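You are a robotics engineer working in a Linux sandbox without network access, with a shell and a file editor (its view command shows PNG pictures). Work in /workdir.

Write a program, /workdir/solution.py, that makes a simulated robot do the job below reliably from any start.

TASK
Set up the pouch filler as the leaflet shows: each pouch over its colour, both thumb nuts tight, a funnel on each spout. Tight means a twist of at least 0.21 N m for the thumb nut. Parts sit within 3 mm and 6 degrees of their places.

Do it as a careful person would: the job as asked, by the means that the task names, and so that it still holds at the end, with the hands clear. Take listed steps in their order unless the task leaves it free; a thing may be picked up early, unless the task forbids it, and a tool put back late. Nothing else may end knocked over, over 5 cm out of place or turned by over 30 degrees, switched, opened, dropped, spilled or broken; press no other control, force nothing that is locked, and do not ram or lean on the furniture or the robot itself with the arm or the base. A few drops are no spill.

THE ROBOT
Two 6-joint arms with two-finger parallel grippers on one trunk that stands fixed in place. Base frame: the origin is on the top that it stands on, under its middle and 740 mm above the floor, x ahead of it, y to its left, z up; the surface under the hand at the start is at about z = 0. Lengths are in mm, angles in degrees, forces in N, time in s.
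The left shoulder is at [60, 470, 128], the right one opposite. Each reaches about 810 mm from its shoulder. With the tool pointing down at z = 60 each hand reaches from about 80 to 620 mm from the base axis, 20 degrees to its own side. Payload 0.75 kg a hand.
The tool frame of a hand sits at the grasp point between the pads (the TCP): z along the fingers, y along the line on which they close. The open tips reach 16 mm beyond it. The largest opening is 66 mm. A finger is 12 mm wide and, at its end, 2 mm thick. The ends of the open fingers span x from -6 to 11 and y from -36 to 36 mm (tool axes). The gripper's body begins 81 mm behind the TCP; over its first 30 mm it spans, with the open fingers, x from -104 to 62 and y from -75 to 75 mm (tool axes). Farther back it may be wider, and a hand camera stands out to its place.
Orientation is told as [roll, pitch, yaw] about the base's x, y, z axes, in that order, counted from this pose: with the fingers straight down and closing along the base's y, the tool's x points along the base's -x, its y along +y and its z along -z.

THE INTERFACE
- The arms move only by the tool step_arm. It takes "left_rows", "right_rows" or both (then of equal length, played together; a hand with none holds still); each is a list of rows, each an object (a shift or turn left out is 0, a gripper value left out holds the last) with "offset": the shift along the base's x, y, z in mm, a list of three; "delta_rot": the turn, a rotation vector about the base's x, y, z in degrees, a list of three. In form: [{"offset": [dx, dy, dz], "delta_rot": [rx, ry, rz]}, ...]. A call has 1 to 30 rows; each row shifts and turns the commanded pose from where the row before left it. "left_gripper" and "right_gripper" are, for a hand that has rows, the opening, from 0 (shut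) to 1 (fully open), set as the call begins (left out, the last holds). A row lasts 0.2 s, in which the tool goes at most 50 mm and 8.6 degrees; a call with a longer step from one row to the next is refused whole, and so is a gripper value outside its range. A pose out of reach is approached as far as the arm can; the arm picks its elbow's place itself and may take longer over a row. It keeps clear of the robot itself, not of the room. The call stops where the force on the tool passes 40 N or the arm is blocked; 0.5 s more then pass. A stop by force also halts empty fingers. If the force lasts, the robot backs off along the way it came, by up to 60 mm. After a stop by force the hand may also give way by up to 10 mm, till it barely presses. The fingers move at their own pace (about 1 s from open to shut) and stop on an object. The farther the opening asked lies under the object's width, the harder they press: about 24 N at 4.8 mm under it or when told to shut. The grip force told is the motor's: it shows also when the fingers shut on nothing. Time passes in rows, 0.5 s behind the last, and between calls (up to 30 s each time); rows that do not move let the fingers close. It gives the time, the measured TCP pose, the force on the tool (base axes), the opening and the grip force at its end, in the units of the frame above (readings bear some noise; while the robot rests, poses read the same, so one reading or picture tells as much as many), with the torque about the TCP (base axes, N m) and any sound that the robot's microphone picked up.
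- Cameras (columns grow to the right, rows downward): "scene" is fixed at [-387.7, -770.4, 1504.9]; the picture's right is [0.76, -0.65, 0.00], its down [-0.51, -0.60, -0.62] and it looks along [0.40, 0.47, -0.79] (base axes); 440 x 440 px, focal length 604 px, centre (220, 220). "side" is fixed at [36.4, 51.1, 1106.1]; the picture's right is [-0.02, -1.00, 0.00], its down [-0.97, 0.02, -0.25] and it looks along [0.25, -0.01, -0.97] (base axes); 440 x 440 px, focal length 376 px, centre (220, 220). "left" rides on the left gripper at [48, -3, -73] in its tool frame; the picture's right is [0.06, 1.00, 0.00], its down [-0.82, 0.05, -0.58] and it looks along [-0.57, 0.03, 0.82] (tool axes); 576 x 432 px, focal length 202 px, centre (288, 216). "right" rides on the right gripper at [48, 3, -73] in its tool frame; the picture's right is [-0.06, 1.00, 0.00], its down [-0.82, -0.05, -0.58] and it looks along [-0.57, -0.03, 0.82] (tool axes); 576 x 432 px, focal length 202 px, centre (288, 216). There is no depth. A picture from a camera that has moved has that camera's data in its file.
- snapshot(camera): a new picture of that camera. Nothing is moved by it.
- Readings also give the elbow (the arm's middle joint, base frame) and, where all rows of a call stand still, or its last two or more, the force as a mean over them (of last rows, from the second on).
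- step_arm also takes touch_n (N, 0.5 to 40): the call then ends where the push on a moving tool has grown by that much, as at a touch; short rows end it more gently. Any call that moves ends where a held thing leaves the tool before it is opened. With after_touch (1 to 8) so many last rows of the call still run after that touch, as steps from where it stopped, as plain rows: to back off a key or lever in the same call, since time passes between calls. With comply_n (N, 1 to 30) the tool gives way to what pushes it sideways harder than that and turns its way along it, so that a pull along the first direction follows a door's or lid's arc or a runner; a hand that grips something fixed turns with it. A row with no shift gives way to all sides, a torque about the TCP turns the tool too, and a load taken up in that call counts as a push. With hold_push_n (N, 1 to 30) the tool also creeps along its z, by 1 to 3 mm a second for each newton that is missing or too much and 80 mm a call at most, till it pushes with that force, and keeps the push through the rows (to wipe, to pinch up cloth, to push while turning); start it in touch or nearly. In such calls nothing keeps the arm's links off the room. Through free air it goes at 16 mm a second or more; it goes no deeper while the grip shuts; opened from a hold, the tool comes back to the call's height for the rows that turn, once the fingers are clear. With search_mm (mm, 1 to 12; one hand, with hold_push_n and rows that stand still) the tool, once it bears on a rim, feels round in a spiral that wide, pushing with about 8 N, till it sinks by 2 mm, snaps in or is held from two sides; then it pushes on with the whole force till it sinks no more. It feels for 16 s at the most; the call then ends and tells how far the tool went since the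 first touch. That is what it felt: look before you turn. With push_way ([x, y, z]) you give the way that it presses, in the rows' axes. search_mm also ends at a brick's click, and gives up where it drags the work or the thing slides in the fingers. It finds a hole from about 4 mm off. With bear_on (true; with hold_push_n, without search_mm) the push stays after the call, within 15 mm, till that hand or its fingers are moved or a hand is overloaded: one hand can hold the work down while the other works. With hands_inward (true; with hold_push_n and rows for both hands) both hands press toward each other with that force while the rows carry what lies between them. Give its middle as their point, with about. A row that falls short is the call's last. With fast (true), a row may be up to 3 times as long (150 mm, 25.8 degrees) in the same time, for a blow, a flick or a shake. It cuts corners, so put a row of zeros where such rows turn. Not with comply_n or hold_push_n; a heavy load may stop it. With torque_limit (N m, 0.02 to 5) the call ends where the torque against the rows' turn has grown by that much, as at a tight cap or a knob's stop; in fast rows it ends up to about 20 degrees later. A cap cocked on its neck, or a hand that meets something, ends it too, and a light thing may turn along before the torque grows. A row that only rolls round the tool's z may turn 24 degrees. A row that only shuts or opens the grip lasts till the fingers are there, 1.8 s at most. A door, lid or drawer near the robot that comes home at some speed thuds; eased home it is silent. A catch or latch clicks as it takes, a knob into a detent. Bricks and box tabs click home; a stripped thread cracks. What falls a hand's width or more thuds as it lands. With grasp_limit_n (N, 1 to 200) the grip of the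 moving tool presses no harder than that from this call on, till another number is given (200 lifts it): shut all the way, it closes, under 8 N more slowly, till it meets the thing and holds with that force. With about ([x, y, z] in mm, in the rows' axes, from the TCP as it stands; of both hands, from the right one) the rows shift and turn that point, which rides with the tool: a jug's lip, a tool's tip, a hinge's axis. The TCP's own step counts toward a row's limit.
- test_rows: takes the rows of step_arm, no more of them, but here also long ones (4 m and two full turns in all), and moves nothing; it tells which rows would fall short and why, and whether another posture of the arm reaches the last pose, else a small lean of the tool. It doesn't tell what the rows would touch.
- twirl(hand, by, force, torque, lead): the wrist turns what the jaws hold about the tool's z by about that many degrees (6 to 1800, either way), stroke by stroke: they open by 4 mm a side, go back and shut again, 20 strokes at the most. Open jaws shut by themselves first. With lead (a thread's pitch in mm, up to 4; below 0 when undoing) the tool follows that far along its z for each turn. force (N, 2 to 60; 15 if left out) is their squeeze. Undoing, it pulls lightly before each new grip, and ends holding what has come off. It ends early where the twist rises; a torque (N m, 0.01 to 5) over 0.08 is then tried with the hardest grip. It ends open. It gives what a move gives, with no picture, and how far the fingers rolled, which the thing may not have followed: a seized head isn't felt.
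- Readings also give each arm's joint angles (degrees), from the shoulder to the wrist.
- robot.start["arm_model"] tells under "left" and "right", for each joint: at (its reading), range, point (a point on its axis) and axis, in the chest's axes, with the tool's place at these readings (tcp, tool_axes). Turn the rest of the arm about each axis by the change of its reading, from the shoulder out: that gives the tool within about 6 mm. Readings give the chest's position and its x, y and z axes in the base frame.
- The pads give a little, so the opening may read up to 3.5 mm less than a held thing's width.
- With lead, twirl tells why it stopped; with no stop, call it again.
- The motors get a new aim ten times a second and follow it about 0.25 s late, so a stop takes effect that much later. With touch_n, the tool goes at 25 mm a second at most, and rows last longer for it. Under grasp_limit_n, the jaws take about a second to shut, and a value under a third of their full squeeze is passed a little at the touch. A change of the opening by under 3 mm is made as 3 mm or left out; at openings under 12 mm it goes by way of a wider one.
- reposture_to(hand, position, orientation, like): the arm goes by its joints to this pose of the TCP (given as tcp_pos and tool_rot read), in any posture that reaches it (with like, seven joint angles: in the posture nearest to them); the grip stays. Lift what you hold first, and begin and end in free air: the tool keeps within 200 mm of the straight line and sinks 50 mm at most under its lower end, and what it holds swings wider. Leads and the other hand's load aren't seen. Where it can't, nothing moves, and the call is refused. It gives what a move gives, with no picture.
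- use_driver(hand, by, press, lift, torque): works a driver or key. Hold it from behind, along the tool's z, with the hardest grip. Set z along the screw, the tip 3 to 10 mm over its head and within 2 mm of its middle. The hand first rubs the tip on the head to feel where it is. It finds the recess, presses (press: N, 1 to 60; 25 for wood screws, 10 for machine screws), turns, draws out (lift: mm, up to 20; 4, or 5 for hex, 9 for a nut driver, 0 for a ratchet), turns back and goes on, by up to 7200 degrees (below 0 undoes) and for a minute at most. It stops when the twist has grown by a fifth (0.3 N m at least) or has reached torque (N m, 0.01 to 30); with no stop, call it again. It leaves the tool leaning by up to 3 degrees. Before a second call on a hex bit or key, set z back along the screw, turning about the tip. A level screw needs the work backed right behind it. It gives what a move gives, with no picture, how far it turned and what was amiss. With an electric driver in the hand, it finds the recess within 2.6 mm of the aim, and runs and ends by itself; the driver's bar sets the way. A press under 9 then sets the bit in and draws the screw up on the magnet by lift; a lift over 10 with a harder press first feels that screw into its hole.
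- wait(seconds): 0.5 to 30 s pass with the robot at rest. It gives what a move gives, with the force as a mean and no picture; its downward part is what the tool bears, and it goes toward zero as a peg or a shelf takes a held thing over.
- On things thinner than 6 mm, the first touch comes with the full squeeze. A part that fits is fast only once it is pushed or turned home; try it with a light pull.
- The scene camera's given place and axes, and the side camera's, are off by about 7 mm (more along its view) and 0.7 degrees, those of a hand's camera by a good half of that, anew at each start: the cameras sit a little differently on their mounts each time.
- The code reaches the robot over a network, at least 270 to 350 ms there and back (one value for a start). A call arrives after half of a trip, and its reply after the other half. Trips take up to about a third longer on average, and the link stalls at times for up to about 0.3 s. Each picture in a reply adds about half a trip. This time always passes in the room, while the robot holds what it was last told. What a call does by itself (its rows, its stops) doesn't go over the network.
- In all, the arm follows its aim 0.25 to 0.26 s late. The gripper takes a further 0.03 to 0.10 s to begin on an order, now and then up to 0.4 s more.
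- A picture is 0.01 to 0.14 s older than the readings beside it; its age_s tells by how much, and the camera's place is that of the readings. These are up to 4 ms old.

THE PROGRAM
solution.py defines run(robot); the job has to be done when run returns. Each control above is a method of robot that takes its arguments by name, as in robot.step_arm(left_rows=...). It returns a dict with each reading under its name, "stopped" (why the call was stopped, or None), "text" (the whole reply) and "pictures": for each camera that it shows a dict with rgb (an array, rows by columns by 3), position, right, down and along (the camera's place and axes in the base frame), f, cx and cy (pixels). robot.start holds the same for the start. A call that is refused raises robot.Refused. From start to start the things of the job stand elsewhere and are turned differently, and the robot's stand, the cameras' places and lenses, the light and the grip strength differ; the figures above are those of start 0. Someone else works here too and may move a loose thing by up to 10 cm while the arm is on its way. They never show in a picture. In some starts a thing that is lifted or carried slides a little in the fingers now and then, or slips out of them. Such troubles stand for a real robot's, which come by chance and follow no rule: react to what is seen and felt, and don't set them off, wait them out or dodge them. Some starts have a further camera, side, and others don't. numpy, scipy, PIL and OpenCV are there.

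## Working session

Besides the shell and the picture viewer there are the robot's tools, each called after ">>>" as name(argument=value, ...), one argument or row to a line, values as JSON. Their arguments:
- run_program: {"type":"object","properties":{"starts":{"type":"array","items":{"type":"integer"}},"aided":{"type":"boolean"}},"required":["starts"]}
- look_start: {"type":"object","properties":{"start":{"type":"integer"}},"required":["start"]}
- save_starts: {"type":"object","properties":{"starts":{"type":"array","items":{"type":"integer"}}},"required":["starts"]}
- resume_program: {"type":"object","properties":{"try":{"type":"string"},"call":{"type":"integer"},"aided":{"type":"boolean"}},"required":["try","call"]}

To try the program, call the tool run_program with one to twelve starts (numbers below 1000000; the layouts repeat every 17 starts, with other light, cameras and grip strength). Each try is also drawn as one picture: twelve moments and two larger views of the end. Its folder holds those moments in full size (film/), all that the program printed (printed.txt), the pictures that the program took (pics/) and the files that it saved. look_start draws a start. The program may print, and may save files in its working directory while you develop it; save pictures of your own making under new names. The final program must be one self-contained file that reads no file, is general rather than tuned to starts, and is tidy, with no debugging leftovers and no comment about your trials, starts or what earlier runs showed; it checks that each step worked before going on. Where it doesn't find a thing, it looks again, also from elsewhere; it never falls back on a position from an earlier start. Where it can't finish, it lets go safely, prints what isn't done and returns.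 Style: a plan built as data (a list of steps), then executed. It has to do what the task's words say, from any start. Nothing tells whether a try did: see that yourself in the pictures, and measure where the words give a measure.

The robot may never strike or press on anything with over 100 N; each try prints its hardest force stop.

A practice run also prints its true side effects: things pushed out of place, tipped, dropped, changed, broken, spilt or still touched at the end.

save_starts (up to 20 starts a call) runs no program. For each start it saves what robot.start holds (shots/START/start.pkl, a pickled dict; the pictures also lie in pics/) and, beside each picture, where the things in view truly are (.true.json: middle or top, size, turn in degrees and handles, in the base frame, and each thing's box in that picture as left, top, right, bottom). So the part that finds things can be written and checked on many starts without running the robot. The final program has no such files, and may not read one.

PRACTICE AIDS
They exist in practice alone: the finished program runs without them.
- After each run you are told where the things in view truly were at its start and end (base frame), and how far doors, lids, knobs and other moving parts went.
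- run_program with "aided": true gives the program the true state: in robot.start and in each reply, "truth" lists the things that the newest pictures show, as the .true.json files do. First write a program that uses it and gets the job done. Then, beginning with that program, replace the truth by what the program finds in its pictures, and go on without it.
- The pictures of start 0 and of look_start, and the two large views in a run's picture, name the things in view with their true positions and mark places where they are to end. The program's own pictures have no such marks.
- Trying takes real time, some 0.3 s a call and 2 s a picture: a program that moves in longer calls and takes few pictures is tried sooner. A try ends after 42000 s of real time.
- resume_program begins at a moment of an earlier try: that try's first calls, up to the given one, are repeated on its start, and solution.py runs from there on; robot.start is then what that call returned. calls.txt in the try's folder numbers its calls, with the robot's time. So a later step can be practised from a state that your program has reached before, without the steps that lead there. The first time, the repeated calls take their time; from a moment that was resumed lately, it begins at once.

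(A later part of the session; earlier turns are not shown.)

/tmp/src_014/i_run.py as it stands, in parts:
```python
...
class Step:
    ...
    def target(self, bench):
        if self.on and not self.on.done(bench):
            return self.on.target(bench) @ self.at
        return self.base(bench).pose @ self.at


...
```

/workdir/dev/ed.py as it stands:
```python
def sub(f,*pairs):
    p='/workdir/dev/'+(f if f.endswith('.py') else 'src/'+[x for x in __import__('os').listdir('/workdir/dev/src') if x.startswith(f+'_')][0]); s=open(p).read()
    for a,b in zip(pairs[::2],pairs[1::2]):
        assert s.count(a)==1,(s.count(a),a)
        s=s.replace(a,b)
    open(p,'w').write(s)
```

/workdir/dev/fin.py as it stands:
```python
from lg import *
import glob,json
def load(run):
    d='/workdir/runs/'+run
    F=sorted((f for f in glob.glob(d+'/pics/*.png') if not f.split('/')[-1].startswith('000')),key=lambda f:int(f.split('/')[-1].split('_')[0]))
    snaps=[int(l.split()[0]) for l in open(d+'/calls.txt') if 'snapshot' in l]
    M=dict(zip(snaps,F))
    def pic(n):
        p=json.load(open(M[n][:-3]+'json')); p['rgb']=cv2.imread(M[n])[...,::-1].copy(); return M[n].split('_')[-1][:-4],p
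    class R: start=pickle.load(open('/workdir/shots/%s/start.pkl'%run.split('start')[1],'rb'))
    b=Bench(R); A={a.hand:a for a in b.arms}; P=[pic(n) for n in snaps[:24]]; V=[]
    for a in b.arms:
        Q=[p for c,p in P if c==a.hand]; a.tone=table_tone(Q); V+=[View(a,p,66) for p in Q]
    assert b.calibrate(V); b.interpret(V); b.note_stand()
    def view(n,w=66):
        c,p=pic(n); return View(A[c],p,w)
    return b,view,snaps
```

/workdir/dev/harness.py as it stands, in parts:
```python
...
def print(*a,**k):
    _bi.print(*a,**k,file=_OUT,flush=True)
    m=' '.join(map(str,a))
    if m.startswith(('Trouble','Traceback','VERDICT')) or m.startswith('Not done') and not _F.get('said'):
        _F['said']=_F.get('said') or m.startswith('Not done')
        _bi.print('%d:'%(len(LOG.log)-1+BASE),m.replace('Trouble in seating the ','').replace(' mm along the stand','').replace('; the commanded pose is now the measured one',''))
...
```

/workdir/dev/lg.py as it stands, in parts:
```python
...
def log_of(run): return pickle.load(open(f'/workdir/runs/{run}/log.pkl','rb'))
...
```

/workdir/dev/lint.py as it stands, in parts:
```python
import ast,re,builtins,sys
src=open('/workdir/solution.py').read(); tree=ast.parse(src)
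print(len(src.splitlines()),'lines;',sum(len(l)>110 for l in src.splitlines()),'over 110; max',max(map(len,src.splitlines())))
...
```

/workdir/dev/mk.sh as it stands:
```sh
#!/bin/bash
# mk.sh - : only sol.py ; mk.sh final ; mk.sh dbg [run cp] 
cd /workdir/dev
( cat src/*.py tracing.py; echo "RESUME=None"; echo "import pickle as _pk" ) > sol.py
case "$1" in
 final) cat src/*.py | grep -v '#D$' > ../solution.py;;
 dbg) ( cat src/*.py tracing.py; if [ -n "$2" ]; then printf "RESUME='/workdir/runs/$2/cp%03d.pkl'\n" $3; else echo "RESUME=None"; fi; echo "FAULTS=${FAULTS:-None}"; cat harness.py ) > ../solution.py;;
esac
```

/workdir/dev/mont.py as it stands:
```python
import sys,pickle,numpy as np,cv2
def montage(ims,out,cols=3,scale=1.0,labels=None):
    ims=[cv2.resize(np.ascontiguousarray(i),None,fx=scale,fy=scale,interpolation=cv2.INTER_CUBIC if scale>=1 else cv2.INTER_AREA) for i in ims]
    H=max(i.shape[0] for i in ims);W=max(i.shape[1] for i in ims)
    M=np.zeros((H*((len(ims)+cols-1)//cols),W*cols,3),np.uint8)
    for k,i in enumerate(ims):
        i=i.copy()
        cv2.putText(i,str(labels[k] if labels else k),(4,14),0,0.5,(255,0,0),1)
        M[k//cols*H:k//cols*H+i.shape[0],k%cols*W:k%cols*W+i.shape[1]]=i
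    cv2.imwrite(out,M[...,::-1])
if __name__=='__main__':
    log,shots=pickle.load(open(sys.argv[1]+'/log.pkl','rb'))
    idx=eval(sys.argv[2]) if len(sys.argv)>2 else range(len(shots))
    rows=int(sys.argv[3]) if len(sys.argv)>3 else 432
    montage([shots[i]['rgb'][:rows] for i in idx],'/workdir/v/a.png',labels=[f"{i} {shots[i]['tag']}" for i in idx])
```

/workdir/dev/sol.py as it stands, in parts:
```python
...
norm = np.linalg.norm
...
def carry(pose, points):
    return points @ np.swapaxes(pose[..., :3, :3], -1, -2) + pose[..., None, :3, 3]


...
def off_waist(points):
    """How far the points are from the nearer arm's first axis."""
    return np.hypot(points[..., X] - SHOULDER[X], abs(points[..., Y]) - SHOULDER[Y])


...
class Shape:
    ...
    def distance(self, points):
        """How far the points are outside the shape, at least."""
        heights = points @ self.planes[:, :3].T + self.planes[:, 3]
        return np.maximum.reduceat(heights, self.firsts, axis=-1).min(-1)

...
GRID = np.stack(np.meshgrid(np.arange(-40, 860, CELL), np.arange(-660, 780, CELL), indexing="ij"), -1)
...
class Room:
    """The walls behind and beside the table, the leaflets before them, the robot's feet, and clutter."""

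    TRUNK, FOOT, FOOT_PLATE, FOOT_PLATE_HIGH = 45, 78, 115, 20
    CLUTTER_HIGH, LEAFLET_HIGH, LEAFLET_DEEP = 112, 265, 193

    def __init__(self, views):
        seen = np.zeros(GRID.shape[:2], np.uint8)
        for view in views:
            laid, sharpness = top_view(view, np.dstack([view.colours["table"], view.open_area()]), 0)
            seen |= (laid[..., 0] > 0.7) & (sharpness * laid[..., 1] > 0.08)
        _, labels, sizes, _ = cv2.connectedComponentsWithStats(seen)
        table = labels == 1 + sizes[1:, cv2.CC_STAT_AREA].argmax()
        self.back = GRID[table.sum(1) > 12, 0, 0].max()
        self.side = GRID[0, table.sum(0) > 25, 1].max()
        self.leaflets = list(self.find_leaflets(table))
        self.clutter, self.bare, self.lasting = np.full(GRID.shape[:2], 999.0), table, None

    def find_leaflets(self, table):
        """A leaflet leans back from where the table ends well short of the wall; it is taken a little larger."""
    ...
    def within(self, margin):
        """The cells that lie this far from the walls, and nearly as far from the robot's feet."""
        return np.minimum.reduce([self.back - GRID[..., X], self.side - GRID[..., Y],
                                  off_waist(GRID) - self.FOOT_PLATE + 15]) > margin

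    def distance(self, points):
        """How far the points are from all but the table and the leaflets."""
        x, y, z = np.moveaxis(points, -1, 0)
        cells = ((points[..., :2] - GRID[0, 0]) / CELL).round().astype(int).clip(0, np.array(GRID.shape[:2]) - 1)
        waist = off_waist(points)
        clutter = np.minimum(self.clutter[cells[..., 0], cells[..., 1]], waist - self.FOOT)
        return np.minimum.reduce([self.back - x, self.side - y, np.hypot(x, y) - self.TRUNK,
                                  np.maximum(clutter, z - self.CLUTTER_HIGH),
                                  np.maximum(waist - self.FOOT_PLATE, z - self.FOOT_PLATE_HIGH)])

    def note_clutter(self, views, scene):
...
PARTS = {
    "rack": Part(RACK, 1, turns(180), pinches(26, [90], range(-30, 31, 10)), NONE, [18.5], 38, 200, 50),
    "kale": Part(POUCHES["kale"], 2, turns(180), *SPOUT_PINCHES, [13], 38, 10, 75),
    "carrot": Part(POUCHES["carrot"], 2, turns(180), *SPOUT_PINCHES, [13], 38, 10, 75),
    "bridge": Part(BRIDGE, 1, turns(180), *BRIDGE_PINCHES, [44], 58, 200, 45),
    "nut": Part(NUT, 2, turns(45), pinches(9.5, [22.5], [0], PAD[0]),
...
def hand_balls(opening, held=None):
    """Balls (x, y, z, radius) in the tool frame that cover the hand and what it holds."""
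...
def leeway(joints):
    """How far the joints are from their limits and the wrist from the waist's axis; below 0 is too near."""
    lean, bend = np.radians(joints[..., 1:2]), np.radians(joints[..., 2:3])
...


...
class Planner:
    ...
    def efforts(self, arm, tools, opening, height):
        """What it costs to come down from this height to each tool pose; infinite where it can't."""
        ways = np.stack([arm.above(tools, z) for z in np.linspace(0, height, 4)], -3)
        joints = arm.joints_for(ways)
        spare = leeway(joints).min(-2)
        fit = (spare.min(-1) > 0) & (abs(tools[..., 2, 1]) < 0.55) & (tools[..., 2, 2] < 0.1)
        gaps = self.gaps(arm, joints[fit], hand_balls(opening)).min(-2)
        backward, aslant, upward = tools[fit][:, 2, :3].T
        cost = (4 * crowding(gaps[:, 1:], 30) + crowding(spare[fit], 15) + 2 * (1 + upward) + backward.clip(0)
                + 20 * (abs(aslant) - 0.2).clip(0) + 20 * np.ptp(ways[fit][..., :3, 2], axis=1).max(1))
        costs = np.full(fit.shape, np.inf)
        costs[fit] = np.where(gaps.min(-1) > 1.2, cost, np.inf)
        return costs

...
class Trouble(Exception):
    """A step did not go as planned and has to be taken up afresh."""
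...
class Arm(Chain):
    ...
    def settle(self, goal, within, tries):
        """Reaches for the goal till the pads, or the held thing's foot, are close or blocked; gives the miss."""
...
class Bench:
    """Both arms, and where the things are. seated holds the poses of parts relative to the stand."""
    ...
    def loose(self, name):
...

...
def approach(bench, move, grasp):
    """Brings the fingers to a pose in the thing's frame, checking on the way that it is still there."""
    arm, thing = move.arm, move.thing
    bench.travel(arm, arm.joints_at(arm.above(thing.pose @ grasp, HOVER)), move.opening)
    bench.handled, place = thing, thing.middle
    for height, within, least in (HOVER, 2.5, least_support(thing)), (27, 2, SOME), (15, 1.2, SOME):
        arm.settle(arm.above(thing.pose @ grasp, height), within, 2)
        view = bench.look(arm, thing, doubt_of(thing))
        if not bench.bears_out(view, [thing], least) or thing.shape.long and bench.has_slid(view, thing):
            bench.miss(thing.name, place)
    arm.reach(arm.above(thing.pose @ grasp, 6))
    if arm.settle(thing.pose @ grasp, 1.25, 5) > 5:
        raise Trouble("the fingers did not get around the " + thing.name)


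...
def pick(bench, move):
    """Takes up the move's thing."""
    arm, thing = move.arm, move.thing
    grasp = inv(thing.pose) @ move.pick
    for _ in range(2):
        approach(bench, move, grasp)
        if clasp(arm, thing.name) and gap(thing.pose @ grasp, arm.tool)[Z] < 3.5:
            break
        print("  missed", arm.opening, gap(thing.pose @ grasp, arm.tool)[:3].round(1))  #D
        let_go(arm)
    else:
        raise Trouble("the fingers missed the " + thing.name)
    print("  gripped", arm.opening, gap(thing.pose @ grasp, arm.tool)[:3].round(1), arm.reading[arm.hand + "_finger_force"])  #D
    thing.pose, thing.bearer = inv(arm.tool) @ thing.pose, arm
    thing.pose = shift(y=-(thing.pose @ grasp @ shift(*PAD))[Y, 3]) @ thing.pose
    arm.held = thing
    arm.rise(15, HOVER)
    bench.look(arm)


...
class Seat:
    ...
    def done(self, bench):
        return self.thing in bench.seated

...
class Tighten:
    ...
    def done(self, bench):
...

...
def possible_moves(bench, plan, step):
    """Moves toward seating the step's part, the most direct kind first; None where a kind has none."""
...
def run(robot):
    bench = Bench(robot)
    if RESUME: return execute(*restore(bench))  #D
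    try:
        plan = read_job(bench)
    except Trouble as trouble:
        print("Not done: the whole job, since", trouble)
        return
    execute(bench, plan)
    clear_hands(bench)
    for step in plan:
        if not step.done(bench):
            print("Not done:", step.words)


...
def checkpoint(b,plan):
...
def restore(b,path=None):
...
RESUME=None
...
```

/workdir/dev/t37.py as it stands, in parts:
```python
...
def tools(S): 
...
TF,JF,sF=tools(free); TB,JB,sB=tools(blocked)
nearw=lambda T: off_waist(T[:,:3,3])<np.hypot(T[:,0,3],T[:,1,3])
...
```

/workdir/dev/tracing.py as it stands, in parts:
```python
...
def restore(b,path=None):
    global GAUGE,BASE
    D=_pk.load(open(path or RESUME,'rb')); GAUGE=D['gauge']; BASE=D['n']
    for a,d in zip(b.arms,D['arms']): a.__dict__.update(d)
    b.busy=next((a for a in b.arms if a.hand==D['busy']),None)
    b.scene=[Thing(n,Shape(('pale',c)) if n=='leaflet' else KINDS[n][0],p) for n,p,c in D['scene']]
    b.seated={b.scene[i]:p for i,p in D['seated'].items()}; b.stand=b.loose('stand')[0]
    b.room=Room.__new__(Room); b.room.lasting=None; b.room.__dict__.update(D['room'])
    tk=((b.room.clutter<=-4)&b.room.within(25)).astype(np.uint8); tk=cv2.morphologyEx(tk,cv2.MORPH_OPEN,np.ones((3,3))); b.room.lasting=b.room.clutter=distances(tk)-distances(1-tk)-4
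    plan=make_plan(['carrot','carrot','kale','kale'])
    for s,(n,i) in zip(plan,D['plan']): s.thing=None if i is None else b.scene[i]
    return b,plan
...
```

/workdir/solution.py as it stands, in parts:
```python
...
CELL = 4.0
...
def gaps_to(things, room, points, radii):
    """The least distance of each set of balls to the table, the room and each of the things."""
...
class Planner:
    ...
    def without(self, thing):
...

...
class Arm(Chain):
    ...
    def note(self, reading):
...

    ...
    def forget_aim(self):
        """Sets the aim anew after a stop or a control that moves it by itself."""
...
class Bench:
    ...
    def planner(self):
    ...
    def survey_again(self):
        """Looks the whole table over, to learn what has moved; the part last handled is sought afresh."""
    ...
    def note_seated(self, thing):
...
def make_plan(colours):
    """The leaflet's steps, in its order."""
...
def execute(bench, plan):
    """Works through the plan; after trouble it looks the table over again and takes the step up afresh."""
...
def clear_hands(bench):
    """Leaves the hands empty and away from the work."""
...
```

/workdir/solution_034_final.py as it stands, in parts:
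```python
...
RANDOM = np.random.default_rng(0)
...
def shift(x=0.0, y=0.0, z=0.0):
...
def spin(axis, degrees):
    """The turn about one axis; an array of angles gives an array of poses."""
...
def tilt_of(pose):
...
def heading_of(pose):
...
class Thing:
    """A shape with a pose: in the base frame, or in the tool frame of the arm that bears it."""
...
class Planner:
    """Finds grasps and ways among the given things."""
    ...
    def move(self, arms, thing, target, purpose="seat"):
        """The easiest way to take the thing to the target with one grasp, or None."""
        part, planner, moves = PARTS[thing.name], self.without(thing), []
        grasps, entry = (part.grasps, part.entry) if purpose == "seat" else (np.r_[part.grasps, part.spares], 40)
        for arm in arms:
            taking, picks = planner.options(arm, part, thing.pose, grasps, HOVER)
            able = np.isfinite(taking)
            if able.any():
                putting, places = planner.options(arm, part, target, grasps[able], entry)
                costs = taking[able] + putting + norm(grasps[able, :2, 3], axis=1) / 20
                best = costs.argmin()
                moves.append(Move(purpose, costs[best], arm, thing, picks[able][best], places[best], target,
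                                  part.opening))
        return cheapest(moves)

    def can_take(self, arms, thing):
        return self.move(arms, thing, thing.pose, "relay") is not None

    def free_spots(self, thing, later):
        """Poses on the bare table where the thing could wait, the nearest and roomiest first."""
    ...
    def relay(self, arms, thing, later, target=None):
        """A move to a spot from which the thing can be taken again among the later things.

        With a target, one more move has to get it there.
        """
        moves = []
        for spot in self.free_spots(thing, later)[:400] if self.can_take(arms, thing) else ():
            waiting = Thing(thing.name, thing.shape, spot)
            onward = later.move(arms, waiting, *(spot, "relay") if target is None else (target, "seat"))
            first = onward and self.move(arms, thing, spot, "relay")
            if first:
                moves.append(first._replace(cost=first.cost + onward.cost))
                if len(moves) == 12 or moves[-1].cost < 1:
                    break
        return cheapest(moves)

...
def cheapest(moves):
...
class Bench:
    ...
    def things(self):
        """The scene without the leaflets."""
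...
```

```bash
cd /workdir/dev; cat > t38.py <<'EOF'
from t37 import *
room=Room.__new__(Room); room.back=room.side=999; room.clutter=np.full(GRID.shape[:2],999.)
hb=hand_balls(38); r=hb[:,3]
PF,PB=carry(TF,hb[:,:3]),carry(TB,hb[:,:3])
ok=lambda P,J,T:((room.distance(P)-r).min(1)>1.2)&((P[...,2]-r).min(1)>1.2)&(leeway(J).min(1)>0)&(abs(T[:,2,1])<.55)
oF,oB=ok(PF,JF,TF),ok(PB,JB,TB)
print('passing my model: free',oF.sum(),'blocked',oB.sum(),'waist',(oB&nearw(TB)).sum())
for name,sel,dist,Rs in ('waist',nearw,off_waist,range(70,116,5)),('trunk',lambda T:~nearw(T),lambda P:np.hypot(P[...,0],P[...,1]),range(45,86,5)):
    F,B=PF[oF&sel(TF)],PB[oB&sel(TB)]; print(name,len(F),len(B))
    if not len(B): continue
    for R in Rs:
        print(R,end=': ')
        for H in (112,125,135,145,155,170,190):
            g=lambda P:(np.maximum(dist(P)-R,P[...,2]-H)-r).min(1)
            print('%3d %3.0f%%/%2.0f%%'%(H,100*(g(B)<1.2).mean(),100*(g(F)<1.2).mean()),end='  ')
        print()
EOF
python3 t38.py | tail -26
```

```text
(48, 0, -88) waist [162, 121, 115, 102, 69, 64, 51, 80, 999, 999, 999] trunk [164, 61, 45, 32, 22, 12, 10, 43, 999, 999, 999]
(-82, 0, -112) waist [185, 143, 137, 96, 70, 57, 43, 57, 61, 999, 999] trunk [134, 83, 67, 50, 37, 27, 24, 16, 6, 999, 999]
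(0, 55, -98) waist [220, 135, 125, 103, 85, 64, 54, 38, 999, 999, 999] trunk [83, 118, 77, 51, 38, 30, 15, 12, 999, 999, 999]
(0, -55, -98) waist [160, 131, 133, 115, 91, 72, 63, 63, 999, 999, 999] trunk [221, 89, 114, 53, 26, 31, 24, 9, 999, 999, 999]
passing my model: free 14215 blocked 154 waist 152
waist 10025 152
70: 112   0%/ 0%  125   9%/ 0%  135  15%/ 1%  145  23%/ 1%  155  26%/ 2%  170  33%/ 3%  190  34%/ 4%  
75: 112   0%/ 0%  125  12%/ 1%  135  21%/ 1%  145  31%/ 2%  155  35%/ 3%  170  38%/ 4%  190  39%/ 5%  
80: 112   4%/ 0%  125  20%/ 1%  135  28%/ 2%  145  36%/ 3%  155  41%/ 4%  170  43%/ 5%  190  43%/ 7%  
85: 112  12%/ 1%  125  30%/ 2%  135  36%/ 3%  145  45%/ 4%  155  48%/ 6%  170  51%/ 7%  190  52%/ 9%  
90: 112  26%/ 1%  125  43%/ 3%  135  48%/ 4%  145  55%/ 6%  155  58%/ 8%  170  61%/ 9%  190  61%/11%  
95: 112  39%/ 2%  125  59%/ 5%  135  66%/ 6%  145  72%/ 8%  155  74%/10%  170  75%/12%  190  75%/14%  
100: 112  63%/ 4%  125  72%/ 7%  135  78%/ 8%  145  83%/11%  155  84%/13%  170  85%/15%  190  85%/17%  
105: 112  83%/ 6%  125  88%/ 9%  135  89%/11%  145  90%/14%  155  90%/16%  170  91%/18%  190  91%/21%  
110: 112  95%/ 8%  125  97%/12%  135  97%/14%  145  98%/17%  155  98%/19%  170  98%/21%  190  98%/24%  
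115: 112  99%/11%  125 100%/15%  135 100%/17%  145 100%/20%  155 100%/22%  170 100%/25%  190 100%/28%  
trunk 4190 2
45: 112   0%/ 0%  125   0%/ 0%  135   0%/ 0%  145   0%/ 0%  155   0%/ 0%  170   0%/ 0%  190   0%/ 0%  
50: 112  50%/ 1%  125  50%/ 2%  135  50%/ 2%  145  50%/ 2%  155  50%/ 3%  170  50%/ 3%  190  50%/ 4%  
55: 112  50%/ 3%  125  50%/ 4%  135  50%/ 4%  145  50%/ 5%  155  50%/ 5%  170  50%/ 6%  190  50%/ 7%  
60: 112  50%/ 5%  125  50%/ 6%  135  50%/ 7%  145  50%/ 8%  155  50%/ 8%  170  50%/10%  190  50%/11%  
65: 112  50%/ 7%  125  50%/ 9%  135  50%/ 9%  145  50%/11%  155  50%/12%  170  50%/13%  190  50%/15%  
70: 112  50%/ 9%  125  50%/12%  135  50%/13%  145  50%/14%  155  50%/15%  170  50%/17%  190  50%/19%  
75: 112  50%/11%  125  50%/15%  135  50%/16%  145  50%/17%  155  50%/18%  170  50%/21%  190  50%/23%  
80: 112  50%/14%  125  50%/17%  135  50%/19%  145  50%/21%  155  50%/22%  170  50%/25%  190  50%/27%  
85: 112  50%/17%  125  50%/21%  135  50%/22%  145  50%/24%  155  50%/26%  170  50%/28%  190  50%/31%  
```

```bash
cd /workdir/dev; cat ed.py; python3 - <<'EOF'
from ed import sub
sub('d','''    """The walls behind and beside the table, the leaflets before them, the robot's feet, and clutter."""

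    TRUNK, FOOT, FOOT_PLATE, FOOT_PLATE_HIGH = 45, 78, 115, 20
''','''    """The walls behind and beside the table, the leaflets before them, the robot's feet, and clutter.

    failed holds the tool poses at which a grasp has come to nothing.
    """

    TRUNK, FOOT = 45, 115
''')
sub('d','''        self.clutter, self.bare, self.lasting = np.full(GRID.shape[:2], 999.0), table, None
''','''        self.clutter, self.bare, self.lasting = np.full(GRID.shape[:2], 999.0), table, None
        self.failed = []
''')
sub('d','''off_waist(GRID) - self.FOOT_PLATE + 15]''','''off_waist(GRID) - self.FOOT + 15]''')
sub('d','''        waist = off_waist(points)
        clutter = np.minimum(self.clutter[cells[..., 0], cells[..., 1]], waist - self.FOOT)
        return np.minimum.reduce([self.back - x, self.side - y, np.hypot(x, y) - self.TRUNK,
                                  np.maximum(clutter, z - self.CLUTTER_HIGH),
                                  np.maximum(waist - self.FOOT_PLATE, z - self.FOOT_PLATE_HIGH)])
''','''        clutter = np.minimum(self.clutter[cells[..., 0], cells[..., 1]], off_waist(points) - self.FOOT)
        return np.minimum.reduce([self.back - x, self.side - y, np.hypot(x, y) - self.TRUNK,
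                                  np.maximum(clutter, z - self.CLUTTER_HIGH)])

    def failures(self, tools):
        """How many grasps have failed at about each of these tool poses."""
        return sum(norm((tools - pose) * (90, 90, 90, 1), axis=(-2, -1)) < 45 for pose in self.failed)
''')
sub('e','''        fit = (spare.min(-1) > 0) & (abs(tools[..., 2, 1]) < 0.55) & (tools[..., 2, 2] < 0.1)
''','''        fit = ((spare.min(-1) > 0) & (abs(tools[..., 2, 1]) < 0.55) & (tools[..., 2, 2] < 0.1)
               & (self.room.failures(tools) < 2))
''')
sub('h','''    if arm.settle(thing.pose @ grasp, 1.25, 5) > 5:
''','''    if arm.settle(thing.pose @ grasp, 1.25, 5) > 5:
        bench.room.failed.append(thing.pose @ grasp)
''')
sub('h','''    else:
        raise Trouble("the fingers missed the " + thing.name)
''','''    else:
        bench.room.failed.append(thing.pose @ grasp)
        raise Trouble("the fingers missed the " + thing.name)
''')
EOF
sed -i 's/b.room.lasting=None; b.room/b.room.lasting=None; b.room.failed=[]; b.room/' tracing.py
grep -n "FOOT" src/*.py; ./mk.sh -; grep -l "did not get around\|fingers missed" ../runs/*/printed.txt | wc -l; grep -h -c "" /dev/null; for f in $(grep -l "did not get around\|fingers missed" ../runs/0[23]*/printed.txt); do echo $f $(grep -c "did not get around" $f) $(grep -c "fingers missed" $f); done; sed -n '845,870p' ../runs/034_start217/calls.txt | tr '\n' ';'
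```

```text
def sub(f,*pairs):
    p='/workdir/dev/'+(f if f.endswith('.py') else 'src/'+[x for x in __import__('os').listdir('/workdir/dev/src') if x.startswith(f+'_')][0]); s=open(p).read()
    for a,b in zip(pairs[::2],pairs[1::2]):
        assert s.count(a)==1,(s.count(a),a)
        s=s.replace(a,b)
    open(p,'w').write(s)
src/d_finding.py:157:    TRUNK, FOOT = 45, 115
src/d_finding.py:187:                                  off_waist(GRID) - self.FOOT + 15]) > margin
src/d_finding.py:193:        clutter = np.minimum(self.clutter[cells[..., 0], cells[..., 1]], off_waist(points) - self.FOOT)
9
0
../runs/021_start43/printed.txt 1 0
../runs/021_start50/printed.txt 0 1
../runs/023_start60/printed.txt 1 0
../runs/031_start116/printed.txt 0 1
../runs/031_start145/printed.txt 0 1
../runs/032_start185/printed.txt 0 1
../runs/033_start145/printed.txt 0 1
../runs/033_start196/printed.txt 0 1
../runs/034_start217/printed.txt 7 1
845 1791.9 s step_arm;846 1796.3 s step_arm;847 1803.2 s step_arm;848 1804.9 s step_arm;849 1806.7 s step_arm;850 1808.0 s step_arm;851 1808.3 s snapshot;852 1810.5 s step_arm;853 1811.8 s step_arm;854 1812.1 s snapshot;855 1814.1 s step_arm;856 1814.4 s snapshot;857 1815.9 s step_arm;858 1817.1 s step_arm;859 1820.1 s step_arm;860 1821.5 s step_arm;861 1823.6 s step_arm;862 1826.0 s step_arm;863 1826.4 s snapshot;864 1830.5 s step_arm;865 1833.3 s step_arm;866 1838.2 s step_arm;867 1840.1 s step_arm;868 1840.4 s snapshot;869 1842.6 s step_arm;870 1843.9 s step_arm;
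```

```bash
cd /workdir/dev; cat lg.py; nproc; cat > t39.py <<'EOF'
from lg import *
import glob, sol
from multiprocessing import Pool
def one(run):
    out=[]; L=log_of(run); n=0
    class R: start=L[0][2]
    for f in sorted(glob.glob(f'/workdir/runs/{run}/cp*.pkl'),key=lambda f:int(f.split('cp')[-1][:-4])):
        res=[]
        for foot in (78,115):
            b=Bench(R); b,plan=restore(b,f); Room.FOOT=foot
            step=next((s for s in plan if not s.done(b)),None)
            if not isinstance(step,Seat) or not b.loose(step.name): break
            if min(off_waist(t.middle) for name in PARTS for t in b.loose(name))>300: break
            m=next(filter(None,possible_moves(b,plan,step)),None)
            res.append((m.purpose,m.thing.name,round(float(m.cost),1),m.pick[:3,3].round().tolist()) if m else None)
        if len(res)==2:
            n+=1
            if res[0] is None or res[1] is None or res[0][:2]!=res[1][:2] or abs(res[0][2]-res[1][2])>.4: out.append((f.split('/')[-1],*res))
    return run,n,out
runs=sorted(x.split('/')[-2] for x in glob.glob('/workdir/runs/03[0-3]_*/log.pkl'))
with Pool(4) as p:
    for run,n,out in p.imap(one,runs):
        print(run,n,*out,flush=True)
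EOF
timeout 560 python3 t39.py
```

```text
import pickle,sys,time,os
os.system('/workdir/dev/mk.sh -')
from sol import *
import sol
from mont import montage
np.set_printoptions(precision=2,suppress=True,linewidth=170)
def log_of(run): return pickle.load(open(f'/workdir/runs/{run}/log.pkl','rb'))
def pics(log,run=None):
    P=[(i,k['camera'],r['pictures'][k['camera']],r) for i,(n,k,r) in enumerate(log) if n=='snapshot']
    if P and 'rgb' not in P[0][2]:
        import glob
        F=sorted((f for f in glob.glob(f'/workdir/runs/{run}/pics/*.png') if not f.split('/')[-1].startswith('000')),key=lambda f:int(f.split('/')[-1].split('_')[0]))
        assert len(F)==len(P),(len(F),len(P))
        P=[(i,c,Lazy(p,f),r) for (i,c,p,r),f in zip(P,F)]
    return P
class Lazy(dict):
    def __init__(s,p,f): super().__init__(p); s.f=f
    def __missing__(s,k): return cv2.imread(s.f)[...,::-1].copy()
2
031_start116 11
031_start117 12
031_start118 19
031_start119 11
031_start120 12
031_start121 15
031_start122 9
031_start123 6
031_start128 15
031_start132 11
031_start145 13
031_start162 13
032_start182 5
032_start183 13
032_start184 6
```

```bash
cd /workdir/dev; cat > t40.py <<'EOF'
from fin import *
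import shutil
b,view,snaps=load('034_start217')
plan=make_plan(['carrot','carrot','kale','kale'])
for step in plan[:4]:
    t=b.loose(step.name)[0]; t.pose=b.stand.pose@step.at; step.thing=t; b.note_seated(t)
b.scene.remove(b.loose('carrot')[0]); b.busy=b.arms[1]
os.makedirs('/workdir/runs/x217',exist_ok=True); os.chdir('/workdir/runs/x217')
class L: log=[('start',{},b.robot.start)]
sol.LOG=L; pickle.dump(L.log,open('log.pkl','wb')); checkpoint(b,plan)
print([s.words for s in plan[:5]])
EOF
python3 t40.py; ls ../runs/x217; ./mk.sh dbg x217 0; python3 - <<'EOF'
s=open('/workdir/solution.py').read()
a="    if RESUME: return execute(*restore(bench))  #D\n"
assert a in s
s=s.replace(a,'''    b, plan = restore(bench)
    for a in b.arms: a.note(robot._r.start); a.slip = np.zeros(6); a.forget_aim()
    b.survey_again()
    execute(b, plan); clear_hands(b)
    for step in plan:
        if not step.done(b): print("Not done:", step.words)
    return
''')
open('/workdir/solution.py','w').write(s)
EOF
```

```text
cp 0 ['seating the rack at +0 mm along the stand', 'seating the kale at +86 mm along the stand', 'seating the kale at +28 mm along the stand', 'seating the carrot at -28 mm along the stand', 'seating the carrot at -86 mm along the stand']
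cp000.pkl
log.pkl
```

>>> resume_program(
  try="034_start217",
  call=1110,
  aided=true,
)

```text
start 217: the program ran to its end; ended at 4876 s after 1246 calls; force stops 0; side effects: none; picture: runs/038_start217/film.png
truly, at the start (base frame, mm): filling stand middle [351.0, -16.0, 71.0], turned -92.0 degrees; pouch rack middle [193.0, 275.0, 20.0], turned 175.0 degrees; blue bridge middle [227.0, 26.0, 5.0], turned -94.0 degrees; empty kale pouch middle [476.0, -137.0, 60.0], turned 124.0 degrees; small funnel middle [410.0, 368.0, 33.0], turned -84.0 degrees; empty kale pouch middle [439.0, -308.0, 60.0], turned -7.0 degrees; small funnel middle [564.0, 441.0, 20.0], turned 132.0 degrees; empty carrot pouch middle [167.0, -246.0, 60.0], turned 40.0 degrees; small funnel middle [305.0, 393.0, 28.0], turned 19.0 degrees; empty carrot pouch middle [364.0, -228.0, 60.0], turned 2.0 degrees; small funnel middle [597.0, 265.0, 28.0], turned -77.0 degrees; thumb nut middle [502.0, 16.0, 10.0], turned -90.0 degrees; thumb nut middle [482.0, 82.0, 10.0], turned 74.0 degrees; funnel holder middle [457.0, 331.0, 7.0], turned -84.0 degrees; leaflet middle [635.0, -19.0, 133.0], turned -89.0 degrees; auger middle [288.0, -460.0, 49.0], turned -90.0 degrees
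truly, at the end (base frame, mm): filling stand middle [351.0, -16.0, 71.0], turned -92.0 degrees; pouch rack middle [351.0, -16.0, 28.0], turned 88.0 degrees; blue bridge middle [352.0, -15.0, 124.0], turned -92.0 degrees; empty kale pouch middle [354.0, 70.0, 72.0], turned 179.0 degrees; small funnel middle [349.0, -100.0, 148.0], turned 114.0 degrees; empty kale pouch middle [353.0, 13.0, 72.0], turned 177.0 degrees; small funnel middle [355.0, 70.0, 148.0], turned 27.0 degrees; empty carrot pouch middle [348.0, -100.0, 72.0], turned -2.0 degrees; small funnel middle [350.0, -44.0, 148.0], turned -126.0 degrees; empty carrot pouch middle [350.0, -44.0, 72.0], turned -2.0 degrees; small funnel middle [353.0, 14.0, 148.0], turned -83.0 degrees; thumb nut middle [346.0, -166.0, 139.0], turned 31.0 degrees; thumb nut middle [357.0, 134.0, 139.0], turned -30.0 degrees; auger middle [288.0, -460.0, 49.0], turned -90.0 degrees; pusher middle [398.0, -455.0, 39.0], turned -90.0 degrees; beaker middle [488.0, -465.0, 50.0], turned -90.0 degrees
196: carrot at -86: the carrot did not go into its seat
565: VERDICT nudge nut [-25.  48.   0.] [] [([240.0, -280.0, 10.0], 180)]
617: nut at -150: stopped in row 9 (right hand): the held thing left the tool
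855: nut at -150: stopped in row 6 (right hand): the held thing left the tool
1246: VERDICT r0.0 b1.4 p0.6 f1.8 p1.1 f1.2 p1.4 f0.5 p0.5 f1.8 n0.3 n0.8 cpu 382
```

```bash
cd /workdir/dev; grep -v "^ [0-9]* \(approach\|seat\|measure\|pick\|put_down\)" ../runs/038_start217/out.txt | cut -c1-260 | head -90
```

```text
  survey bridge [218.  26.   5.] 0.11/782
  survey nut [504.  14.  10.] 0.00/163
scene sta[353 -17] hol[459 329] nut[484  81] fun[412 366] fun[307 392] fun[599 264] fun[566 439]T70 car[  82 -251]T98 bri[183  11] nut[ 264 -328]T173 gauge [0. 0.]
cp 111 RELAY carrot right 1.6 [  52. -277.] [  22. -237.] lean 11>12 tilt 99>98
  gripped 11.3 [-0.8 -0.7 -0.8] 8.6
cp 141 STEP carrot right 4.1 [   5. -235.] [ 350. -109.] lean 44>50 tilt 93>0
  gripped 11.1 [-0.2  0.6 -0.3] 8.2
    over [-0.9 -0.8 39.8]    z28 [ 2.3  0.9 34.8]  end [ 2.3  0.9 34.8  1.1 -0.5 -0.2]
    over [ 0.2  0.1 40.4]    z28 [ 1.4  0.8 34.5]  end [ 1.4  0.8 34.5  0.6 -0.3 -0.1]
    over [ 0.3 -0.6 40.4]    z28 [ 2.8  0.3 33.4]  end [ 2.8  0.3 33.4  0.8 -0.4 -0.3]
Trouble in seating the carrot at -86 mm along the stand: the carrot did not go into its seat
scene sta[353 -17] hol[459 329] nut[484  82] fun[412 366] fun[307 392] fun[599 264] fun[566 439]T71 bri[183  12] nut[ 264 -328]T172 car[ 492 -121] gauge [0. 0.]
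cp 283 STEP carrot right 0.1 [ 494. -120.] [ 350. -101.] lean 10>10 tilt 0>0
  gripped 10.5 [ 0.9  2.7 -0.8] 10.7
    over [ 0.2 -0.8 39.5]    z4 [-0.2 -0.3  3.9]  end [-0.2 -0.1  2.1  0.  -0.1  0.2]
  result [-0.2  1.6 -0.2  0.   0.  -0.6]
cp 324 STEP bridge right 0.4 [183.  13.] [353. -15.] lean 10>10 tilt 0>0
  gripped 43.5 [-0.6 -0.1 -2.7] 33.0
   follow bridge 0.74>0.93 [-1.1 -0.  -0.3 -0.1 -0.9  0.1]
    over [ 0.  -0.2 26.5]    z4 [-0.1 -0.7  3.2]    press [-0.  -0.5  0.7]  end [-0.  -0.5  0.7 -0.  -0.   0. ]
  result [ 0.5  0.4 -0.4  0.1 -0.4 -0. ]
cp 365 STEP nut left 3.1 [484.  82.] [359. 133.] lean 0>0 tilt 0>0
  gripped 27.5 [-1.3  1.4 -1. ] 32.4
    over [-0.   0.4  9. ]    z4 [-0.3  0.3  4. ]    press [0.  0.5 1.4] wiggle 0.1  end [-0.2  0.9  1.5  0.  -0.2  0.3]
  result [ 0.2 -0.1  1.7  0.3 -0.3  0.5]
cp 406 TIGHTEN left
 h1.6 h0.8 h0.2 h0.5 h0.0 h0.0 h0.1 h0.3 h0.4  twists [0.   0.23 0.27 0.3  0.37] idle 0.04 0.0
  strokes 8
  result [ 0.2 -0.8  0.9  0.3 -0.1 12.8]
cp 482 NUDGE nut right 0.9 [ 272. -347.] [ 247. -299.] lean 0>0 tilt 172>172
   follow nut 0.00>0.00 kept
scene sta[354 -17] hol[459 329] fun[413 366] fun[307 392] fun[599 264] fun[567 439]T72 nut[ 241 -281]T176 gauge [ 2.6 -1.1]
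VERDICT nudge nut [-25.  48.   0.] [] [([240.0, -280.0, 10.0], 180)]
cp 565 RELAY nut right 2.9 [ 237. -271.] [ 253. -276.] lean 37>50 tilt 176>90
  gripped 27.8 [-0.5 -0.1 -0.2] 33.2
   follow nut 0.70>0.89 [ 1.  -0.2  0.   0.  -0.3  0. ]
cp 595 RELAY nut right 5.4 [ 270. -276.] [ 224. -248.] lean 27>60 tilt 87>0
  gripped 27.8 [ 0.2 -0.1 -1.1] 33.1
Trouble in seating the nut at -150 mm along the stand: stopped in row 9 (right hand): the held thing left the tool; the commanded pose is now the measured one
scene sta[353 -17] hol[459 329] fun[413 366] fun[307 392] fun[599 264] fun[566 440]T71 nut[ 243 -388]T175 gauge [ 2.3 -0.8]
cp 687 RELAY nut right 4.1 [ 245. -379.] [ 283. -342.] lean 31>55 tilt 175>90
  gripped 27.8 [-0.5 -0.3 -0.1] 32.7
cp 720 RELAY nut right 2.6 [ 284. -344.] [ 284. -343.] lean 17>15 tilt 88>90
  gripped 27.5 [-0.5 -0.1 -1. ] 33.5
   follow nut 0.19>0.93 [-6.2 -0.2 -1.   0.3 -2.7 -0.4]
cp 750 RELAY nut right 2.6 [ 286. -344.] [ 284. -343.] lean 15>15 tilt 90>90
  gripped 27.5 [-0.9 -0.3 -0.8] 33.3
   follow nut 0.19>0.93 [-6.2 -0.2 -1.   0.4 -2.5  0.2]
cp 779 RELAY nut right 2.6 [ 286. -345.] [ 284. -343.] lean 16>15 tilt 89>90
  gripped 27.5 [-0.3 -0.6 -0.4] 33.3
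   follow nut 0.48>0.93 [-5.9 -0.1 -1.1  0.  -2.8  0.4]
cp 808 RELAY nut right 2.4 [ 286. -344.] [ 284. -343.] lean 15>15 tilt 90>90
  gripped 27.5 [-0.8 -0.9 -1.4] 33.1
   follow nut 0.24>0.93 [-7.3 -0.2 -1.2 -0.  -2.6  0.2]
cp 838 RELAY nut right 2.5 [ 286. -343.] [ 284. -343.] lean 15>15 tilt 90>90
  gripped 27.8 [-0.   0.1  2.4] 32.5
Trouble in seating the nut at -150 mm along the stand: stopped in row 6 (right hand): the held thing left the tool; the commanded pose is now the measured one
scene sta[354 -17] hol[459 329] fun[413 366] fun[307 391] fun[599 263] fun[566 439]T72 nut[ 268 -310]T44 gauge [ 2.6 -1. ]
cp 923 STEP nut right 3.0 [ 277. -309.] [ 348. -167.] lean 45>0 tilt 45>0
  gripped 27.5 [ 0.5  0.9 -0.3] 32.5
   follow nut 0.41>0.80 [-2.   0.   1.3 -0.  -4.9 -0.4]
    over [ 0.  -0.4  8. ]    z4 [0.2 0.1 5.7]    press [ 0.3 -1.5  4. ]    search [ 0.1 -2.4  2.3] wiggle 0.1  end [ 0.1 -2.4  2.3  2.1 -1.3 -1.2]
  result [ 0.4  0.1 -0.3  0.6 -0.1 -4.7]
cp 965 TIGHTEN right
 h1.8 h1.0 h1.0 h0.4 h0.2 h0.3 h0.4 h0.3 h0.0  twists [0.   0.22 0.31 0.32] idle 0.05 0.0
  strokes 8
  result [  0.9  -0.9   1.3   0.6   0.2 -10.1]
cp 1041 STEP funnel left 1.2 [412. 361.] [349. -98.] lean 40>40 tilt 0>0
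  gripped 50.2 [ 0.8 -0.  -0.6] 32.5
   follow funnel 0.57>0.64 kept
   follow funnel 0.75>0.92 [ 0.9 -0.2  0.3 -0.6  0.  -6.5]
    over [-0.2 -0.6 19.3]    z4 [-0.2  0.2  4.2]    press [-0.4  0.4  0.8]  end [-0.4  0.4  0.8  0.2 -0.  -0.5]
  result [ 0.5  0.6 -0.6 -0.7  0.1 -0. ]
cp 1081 STEP funnel left 0.7 [305. 389.] [353. -43.] lean 30>30 tilt 0>0
  gripped 51.3 [-0.7 -0.1 -1.1] 32.6
   follow funnel 0.74>0.73 kept
   follow funnel 0.71>0.81 kept
    over [ 0.1  0.8 15.9]    z4 [0.3 0.5 2.6]    press [-0.2  0.6 -0.1]  end [-0.2  0.6 -0.1 -0.6 -0.8 -0.1]
  result [-0.2 -0.2 -0.3  0.3  0.   0.1]
cp 1122 STEP funnel left 0.3 [599. 264.] [355.  12.] lean 20>20 tilt 0>0
  gripped 50.5 [ 0.5 -1.5  0.5] 33.0
    over [ 0.3  0.4 16.5]    z4 [0.4 0.3 3.7]    press [ 0.1  0.6 -0.8]  end [ 0.1  0.6 -0.8 -0.8 -0.1  0.3]
  result [-0.1  0.1 -0.4 -0.1  0.5  0. ]
cp 1166 STEP funnel left 1.8 [586. 456.] [357.  75.] lean 24>50 tilt 72>0
  gripped 51.3 [-0.1  0.1  0.5] 32.7
   follow funnel 0.70>0.74 kept
   follow funnel 0.48>0.65 [ 1.4 -0.3 -0.1 -0.1 15.2  8. ]
   follow funnel 0.69>0.70 kept
    over [ 0.1  0.8 15.6]    z4 [-0.2 -0.5  4.3]    press [ 0.1  0.2 -0.1]  end [ 0.1  0.2 -0.1 -0.6  0.1  0. ]
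  result [ 0.3 -0.3 -0.2  0.2 -0.2 -0. ]
```

View /workdir/runs/038_start217/film.png

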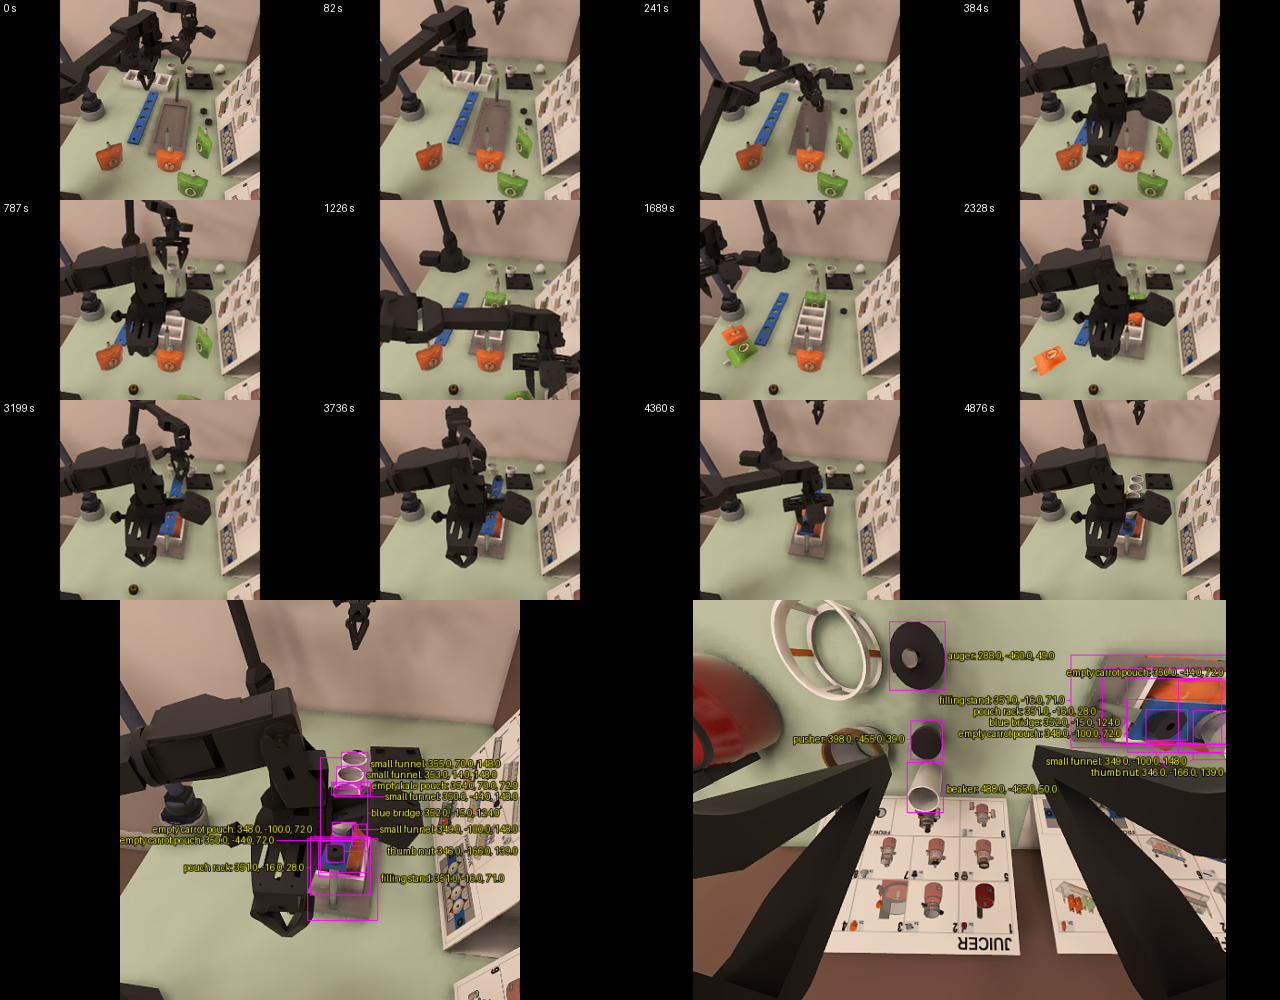

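```bash
cd /workdir/dev; cp ../solution_034_final.py ../solution.py; python3 - <<'EOF'
from ed import sub
sub('e','''        """A move to a spot from which the thing can be taken again among the later things.

        With a target, one more move has to get it there.
        """
        moves = []
        for spot in self.free_spots(thing, later)[:400] if self.can_take(arms, thing) else ():
            waiting = Thing(thing.name, thing.shape, spot)
            onward = later.move(arms, waiting, *(spot, "relay") if target is None else (target, "seat"))
''','''        """A move to a spot from which, among the later things, one more move gets the thing to the target.

        Without a target that move is to stand it upright; failing that, some other spot is tried.
        """
        moves, spots = [], self.free_spots(thing, later)[:400] if self.can_take(arms, thing) else []
        for spot in spots:
            waiting, upright = Thing(thing.name, thing.shape, spot), shift(*spot[:2, 3]) @ spin(Z, heading_of(spot))
            onward = later.move(arms, waiting, *(upright, "relay") if target is None else (target, "seat"))
''','''                    break
        return cheapest(moves)

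    def nudge''','''                    break
        if target is None and not moves:
            moves = [self.move(arms, thing, spot, "relay") for spot in RANDOM.permutation(spots)[:30]]
        return cheapest(moves)

    def nudge''')
EOF
cat > t41.py <<'EOF'
from lg import *
def old(self, arms, thing, later, target=None):
    moves = []
    for spot in self.free_spots(thing, later)[:400] if self.can_take(arms, thing) else ():
        waiting = Thing(thing.name, thing.shape, spot)
        onward = later.move(arms, waiting, *(spot, "relay") if target is None else (target, "seat"))
        first = onward and self.move(arms, thing, spot, "relay")
        if first:
            moves.append(first._replace(cost=first.cost + onward.cost))
            if len(moves) == 12 or moves[-1].cost < 1: break
    return cheapest(moves)
new=Planner.relay
def chain(b,plan,most=6):
    step=next(s for s in plan if not s.done(b)); out=[]
    for _ in range(most):
        t0=time.process_time(); m=next(filter(None,possible_moves(b,plan,step)),None)
        if not m: return out+['NONE']
        out.append('%s%s T%d %.1f (%ds)'%(m.purpose,m.target[:2,3].round().astype(int),tilt_of(m.target),m.cost,time.process_time()-t0))
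        if m.purpose=='seat': return out
        m.thing.pose=m.target
    return out+['LOOP']
if __name__=='__main__':
    class R: start=log_of('x217')[0][2]
    os.system('cp /workdir/runs/x217/log.pkl /tmp/x.pkl')
    for cp in sys.argv[1:]:
        b,plan=restore(Bench(R),'/workdir/runs/038_start217/cp%s.pkl'%cp)
        print(cp,*chain(b,plan),sep=' | ',flush=True)
EOF
timeout 570 python3 t41.py 720 687 565 482
```

```text
720 | relay[ 248 -340] T90 5.1 (15s) | relay[ 280 -308] T0 4.4 (1s) | seat[ 348 -167] T0 2.0 (0s)
687 | relay[ 248 -276] T90 5.2 (33s) | relay[ 280 -276] T0 4.3 (1s) | seat[ 348 -167] T0 2.0 (0s)
565 | relay[ 216 -276] T90 5.5 (36s) | relay[ 216 -212] T0 5.1 (1s) | seat[ 348 -167] T0 2.0 (0s)
482 | nudge[ 353 -341] T172 0.7 (78s) | nudge[ 389 -313] T172 1.0 (72s) | relay[ 312 -308] T90 6.4 (32s) | relay[ 280 -276] T0 4.4 (1s) | seat[ 348 -167] T0 2.0 (0s)
```

```bash
cd /workdir/dev; cat > t42.py <<'EOF'
from t41 import *
import glob
seed=int(sys.argv[1]); rng=np.random.default_rng(seed)
runs=sorted(x.split('/')[-2] for x in glob.glob('/workdir/runs/03[23]_*/log.pkl'))
for k in range(45):
    run=rng.choice(runs); name=rng.choice(['nut','nut','funnel','carrot'])
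    class R: start=log_of(run)[0][2]
    for f in sorted(glob.glob(f'/workdir/runs/{run}/cp*.pkl'),key=lambda f:int(f.split('cp')[-1][:-4]))[::-1]:
        b,plan=restore(Bench(R),f); step=next((s for s in plan if not s.done(b)),None)
        if step and step.name==name and len(b.loose(name))==1: break
    else: continue
    t=b.loose(name)[0]; rests=[r for r in t.shape.rests if tilt_of(r)>30]
    while True:
        pose=shift(rng.uniform(30,520),rng.uniform(-400,450))@spin(Z,rng.uniform(0,360))@rests[rng.integers(len(rests))]
        P=carry(pose,t.shape.skin)
        if gaps_to(b.planner.without(t).things,b.room,P[None],0)[0,1:].min()>8 and b.room.bare[tuple(((pose[:2,3]-GRID[0,0])/CELL).astype(int))]: break
    t.pose=pose
    print(run,name,pose[:2,3].round(),'T%d'%tilt_of(pose),*chain(b,plan,8),sep=' | ',flush=True)
EOF
(OMP_NUM_THREADS=1 nohup python3 t42.py 1 > t42_1.txt 2>&1 &) ; sleep 8; (OMP_NUM_THREADS=1 nohup python3 t42.py 2 > t42_2.txt 2>&1 &) ; sleep 8; FAULTS="(0.25,3,77)" ./mk.sh dbg; grep -n "^FAULTS\|^RESUME" ../solution.py
```

```text
2112:RESUME=None
2113:FAULTS=(0.25,3,77)
```

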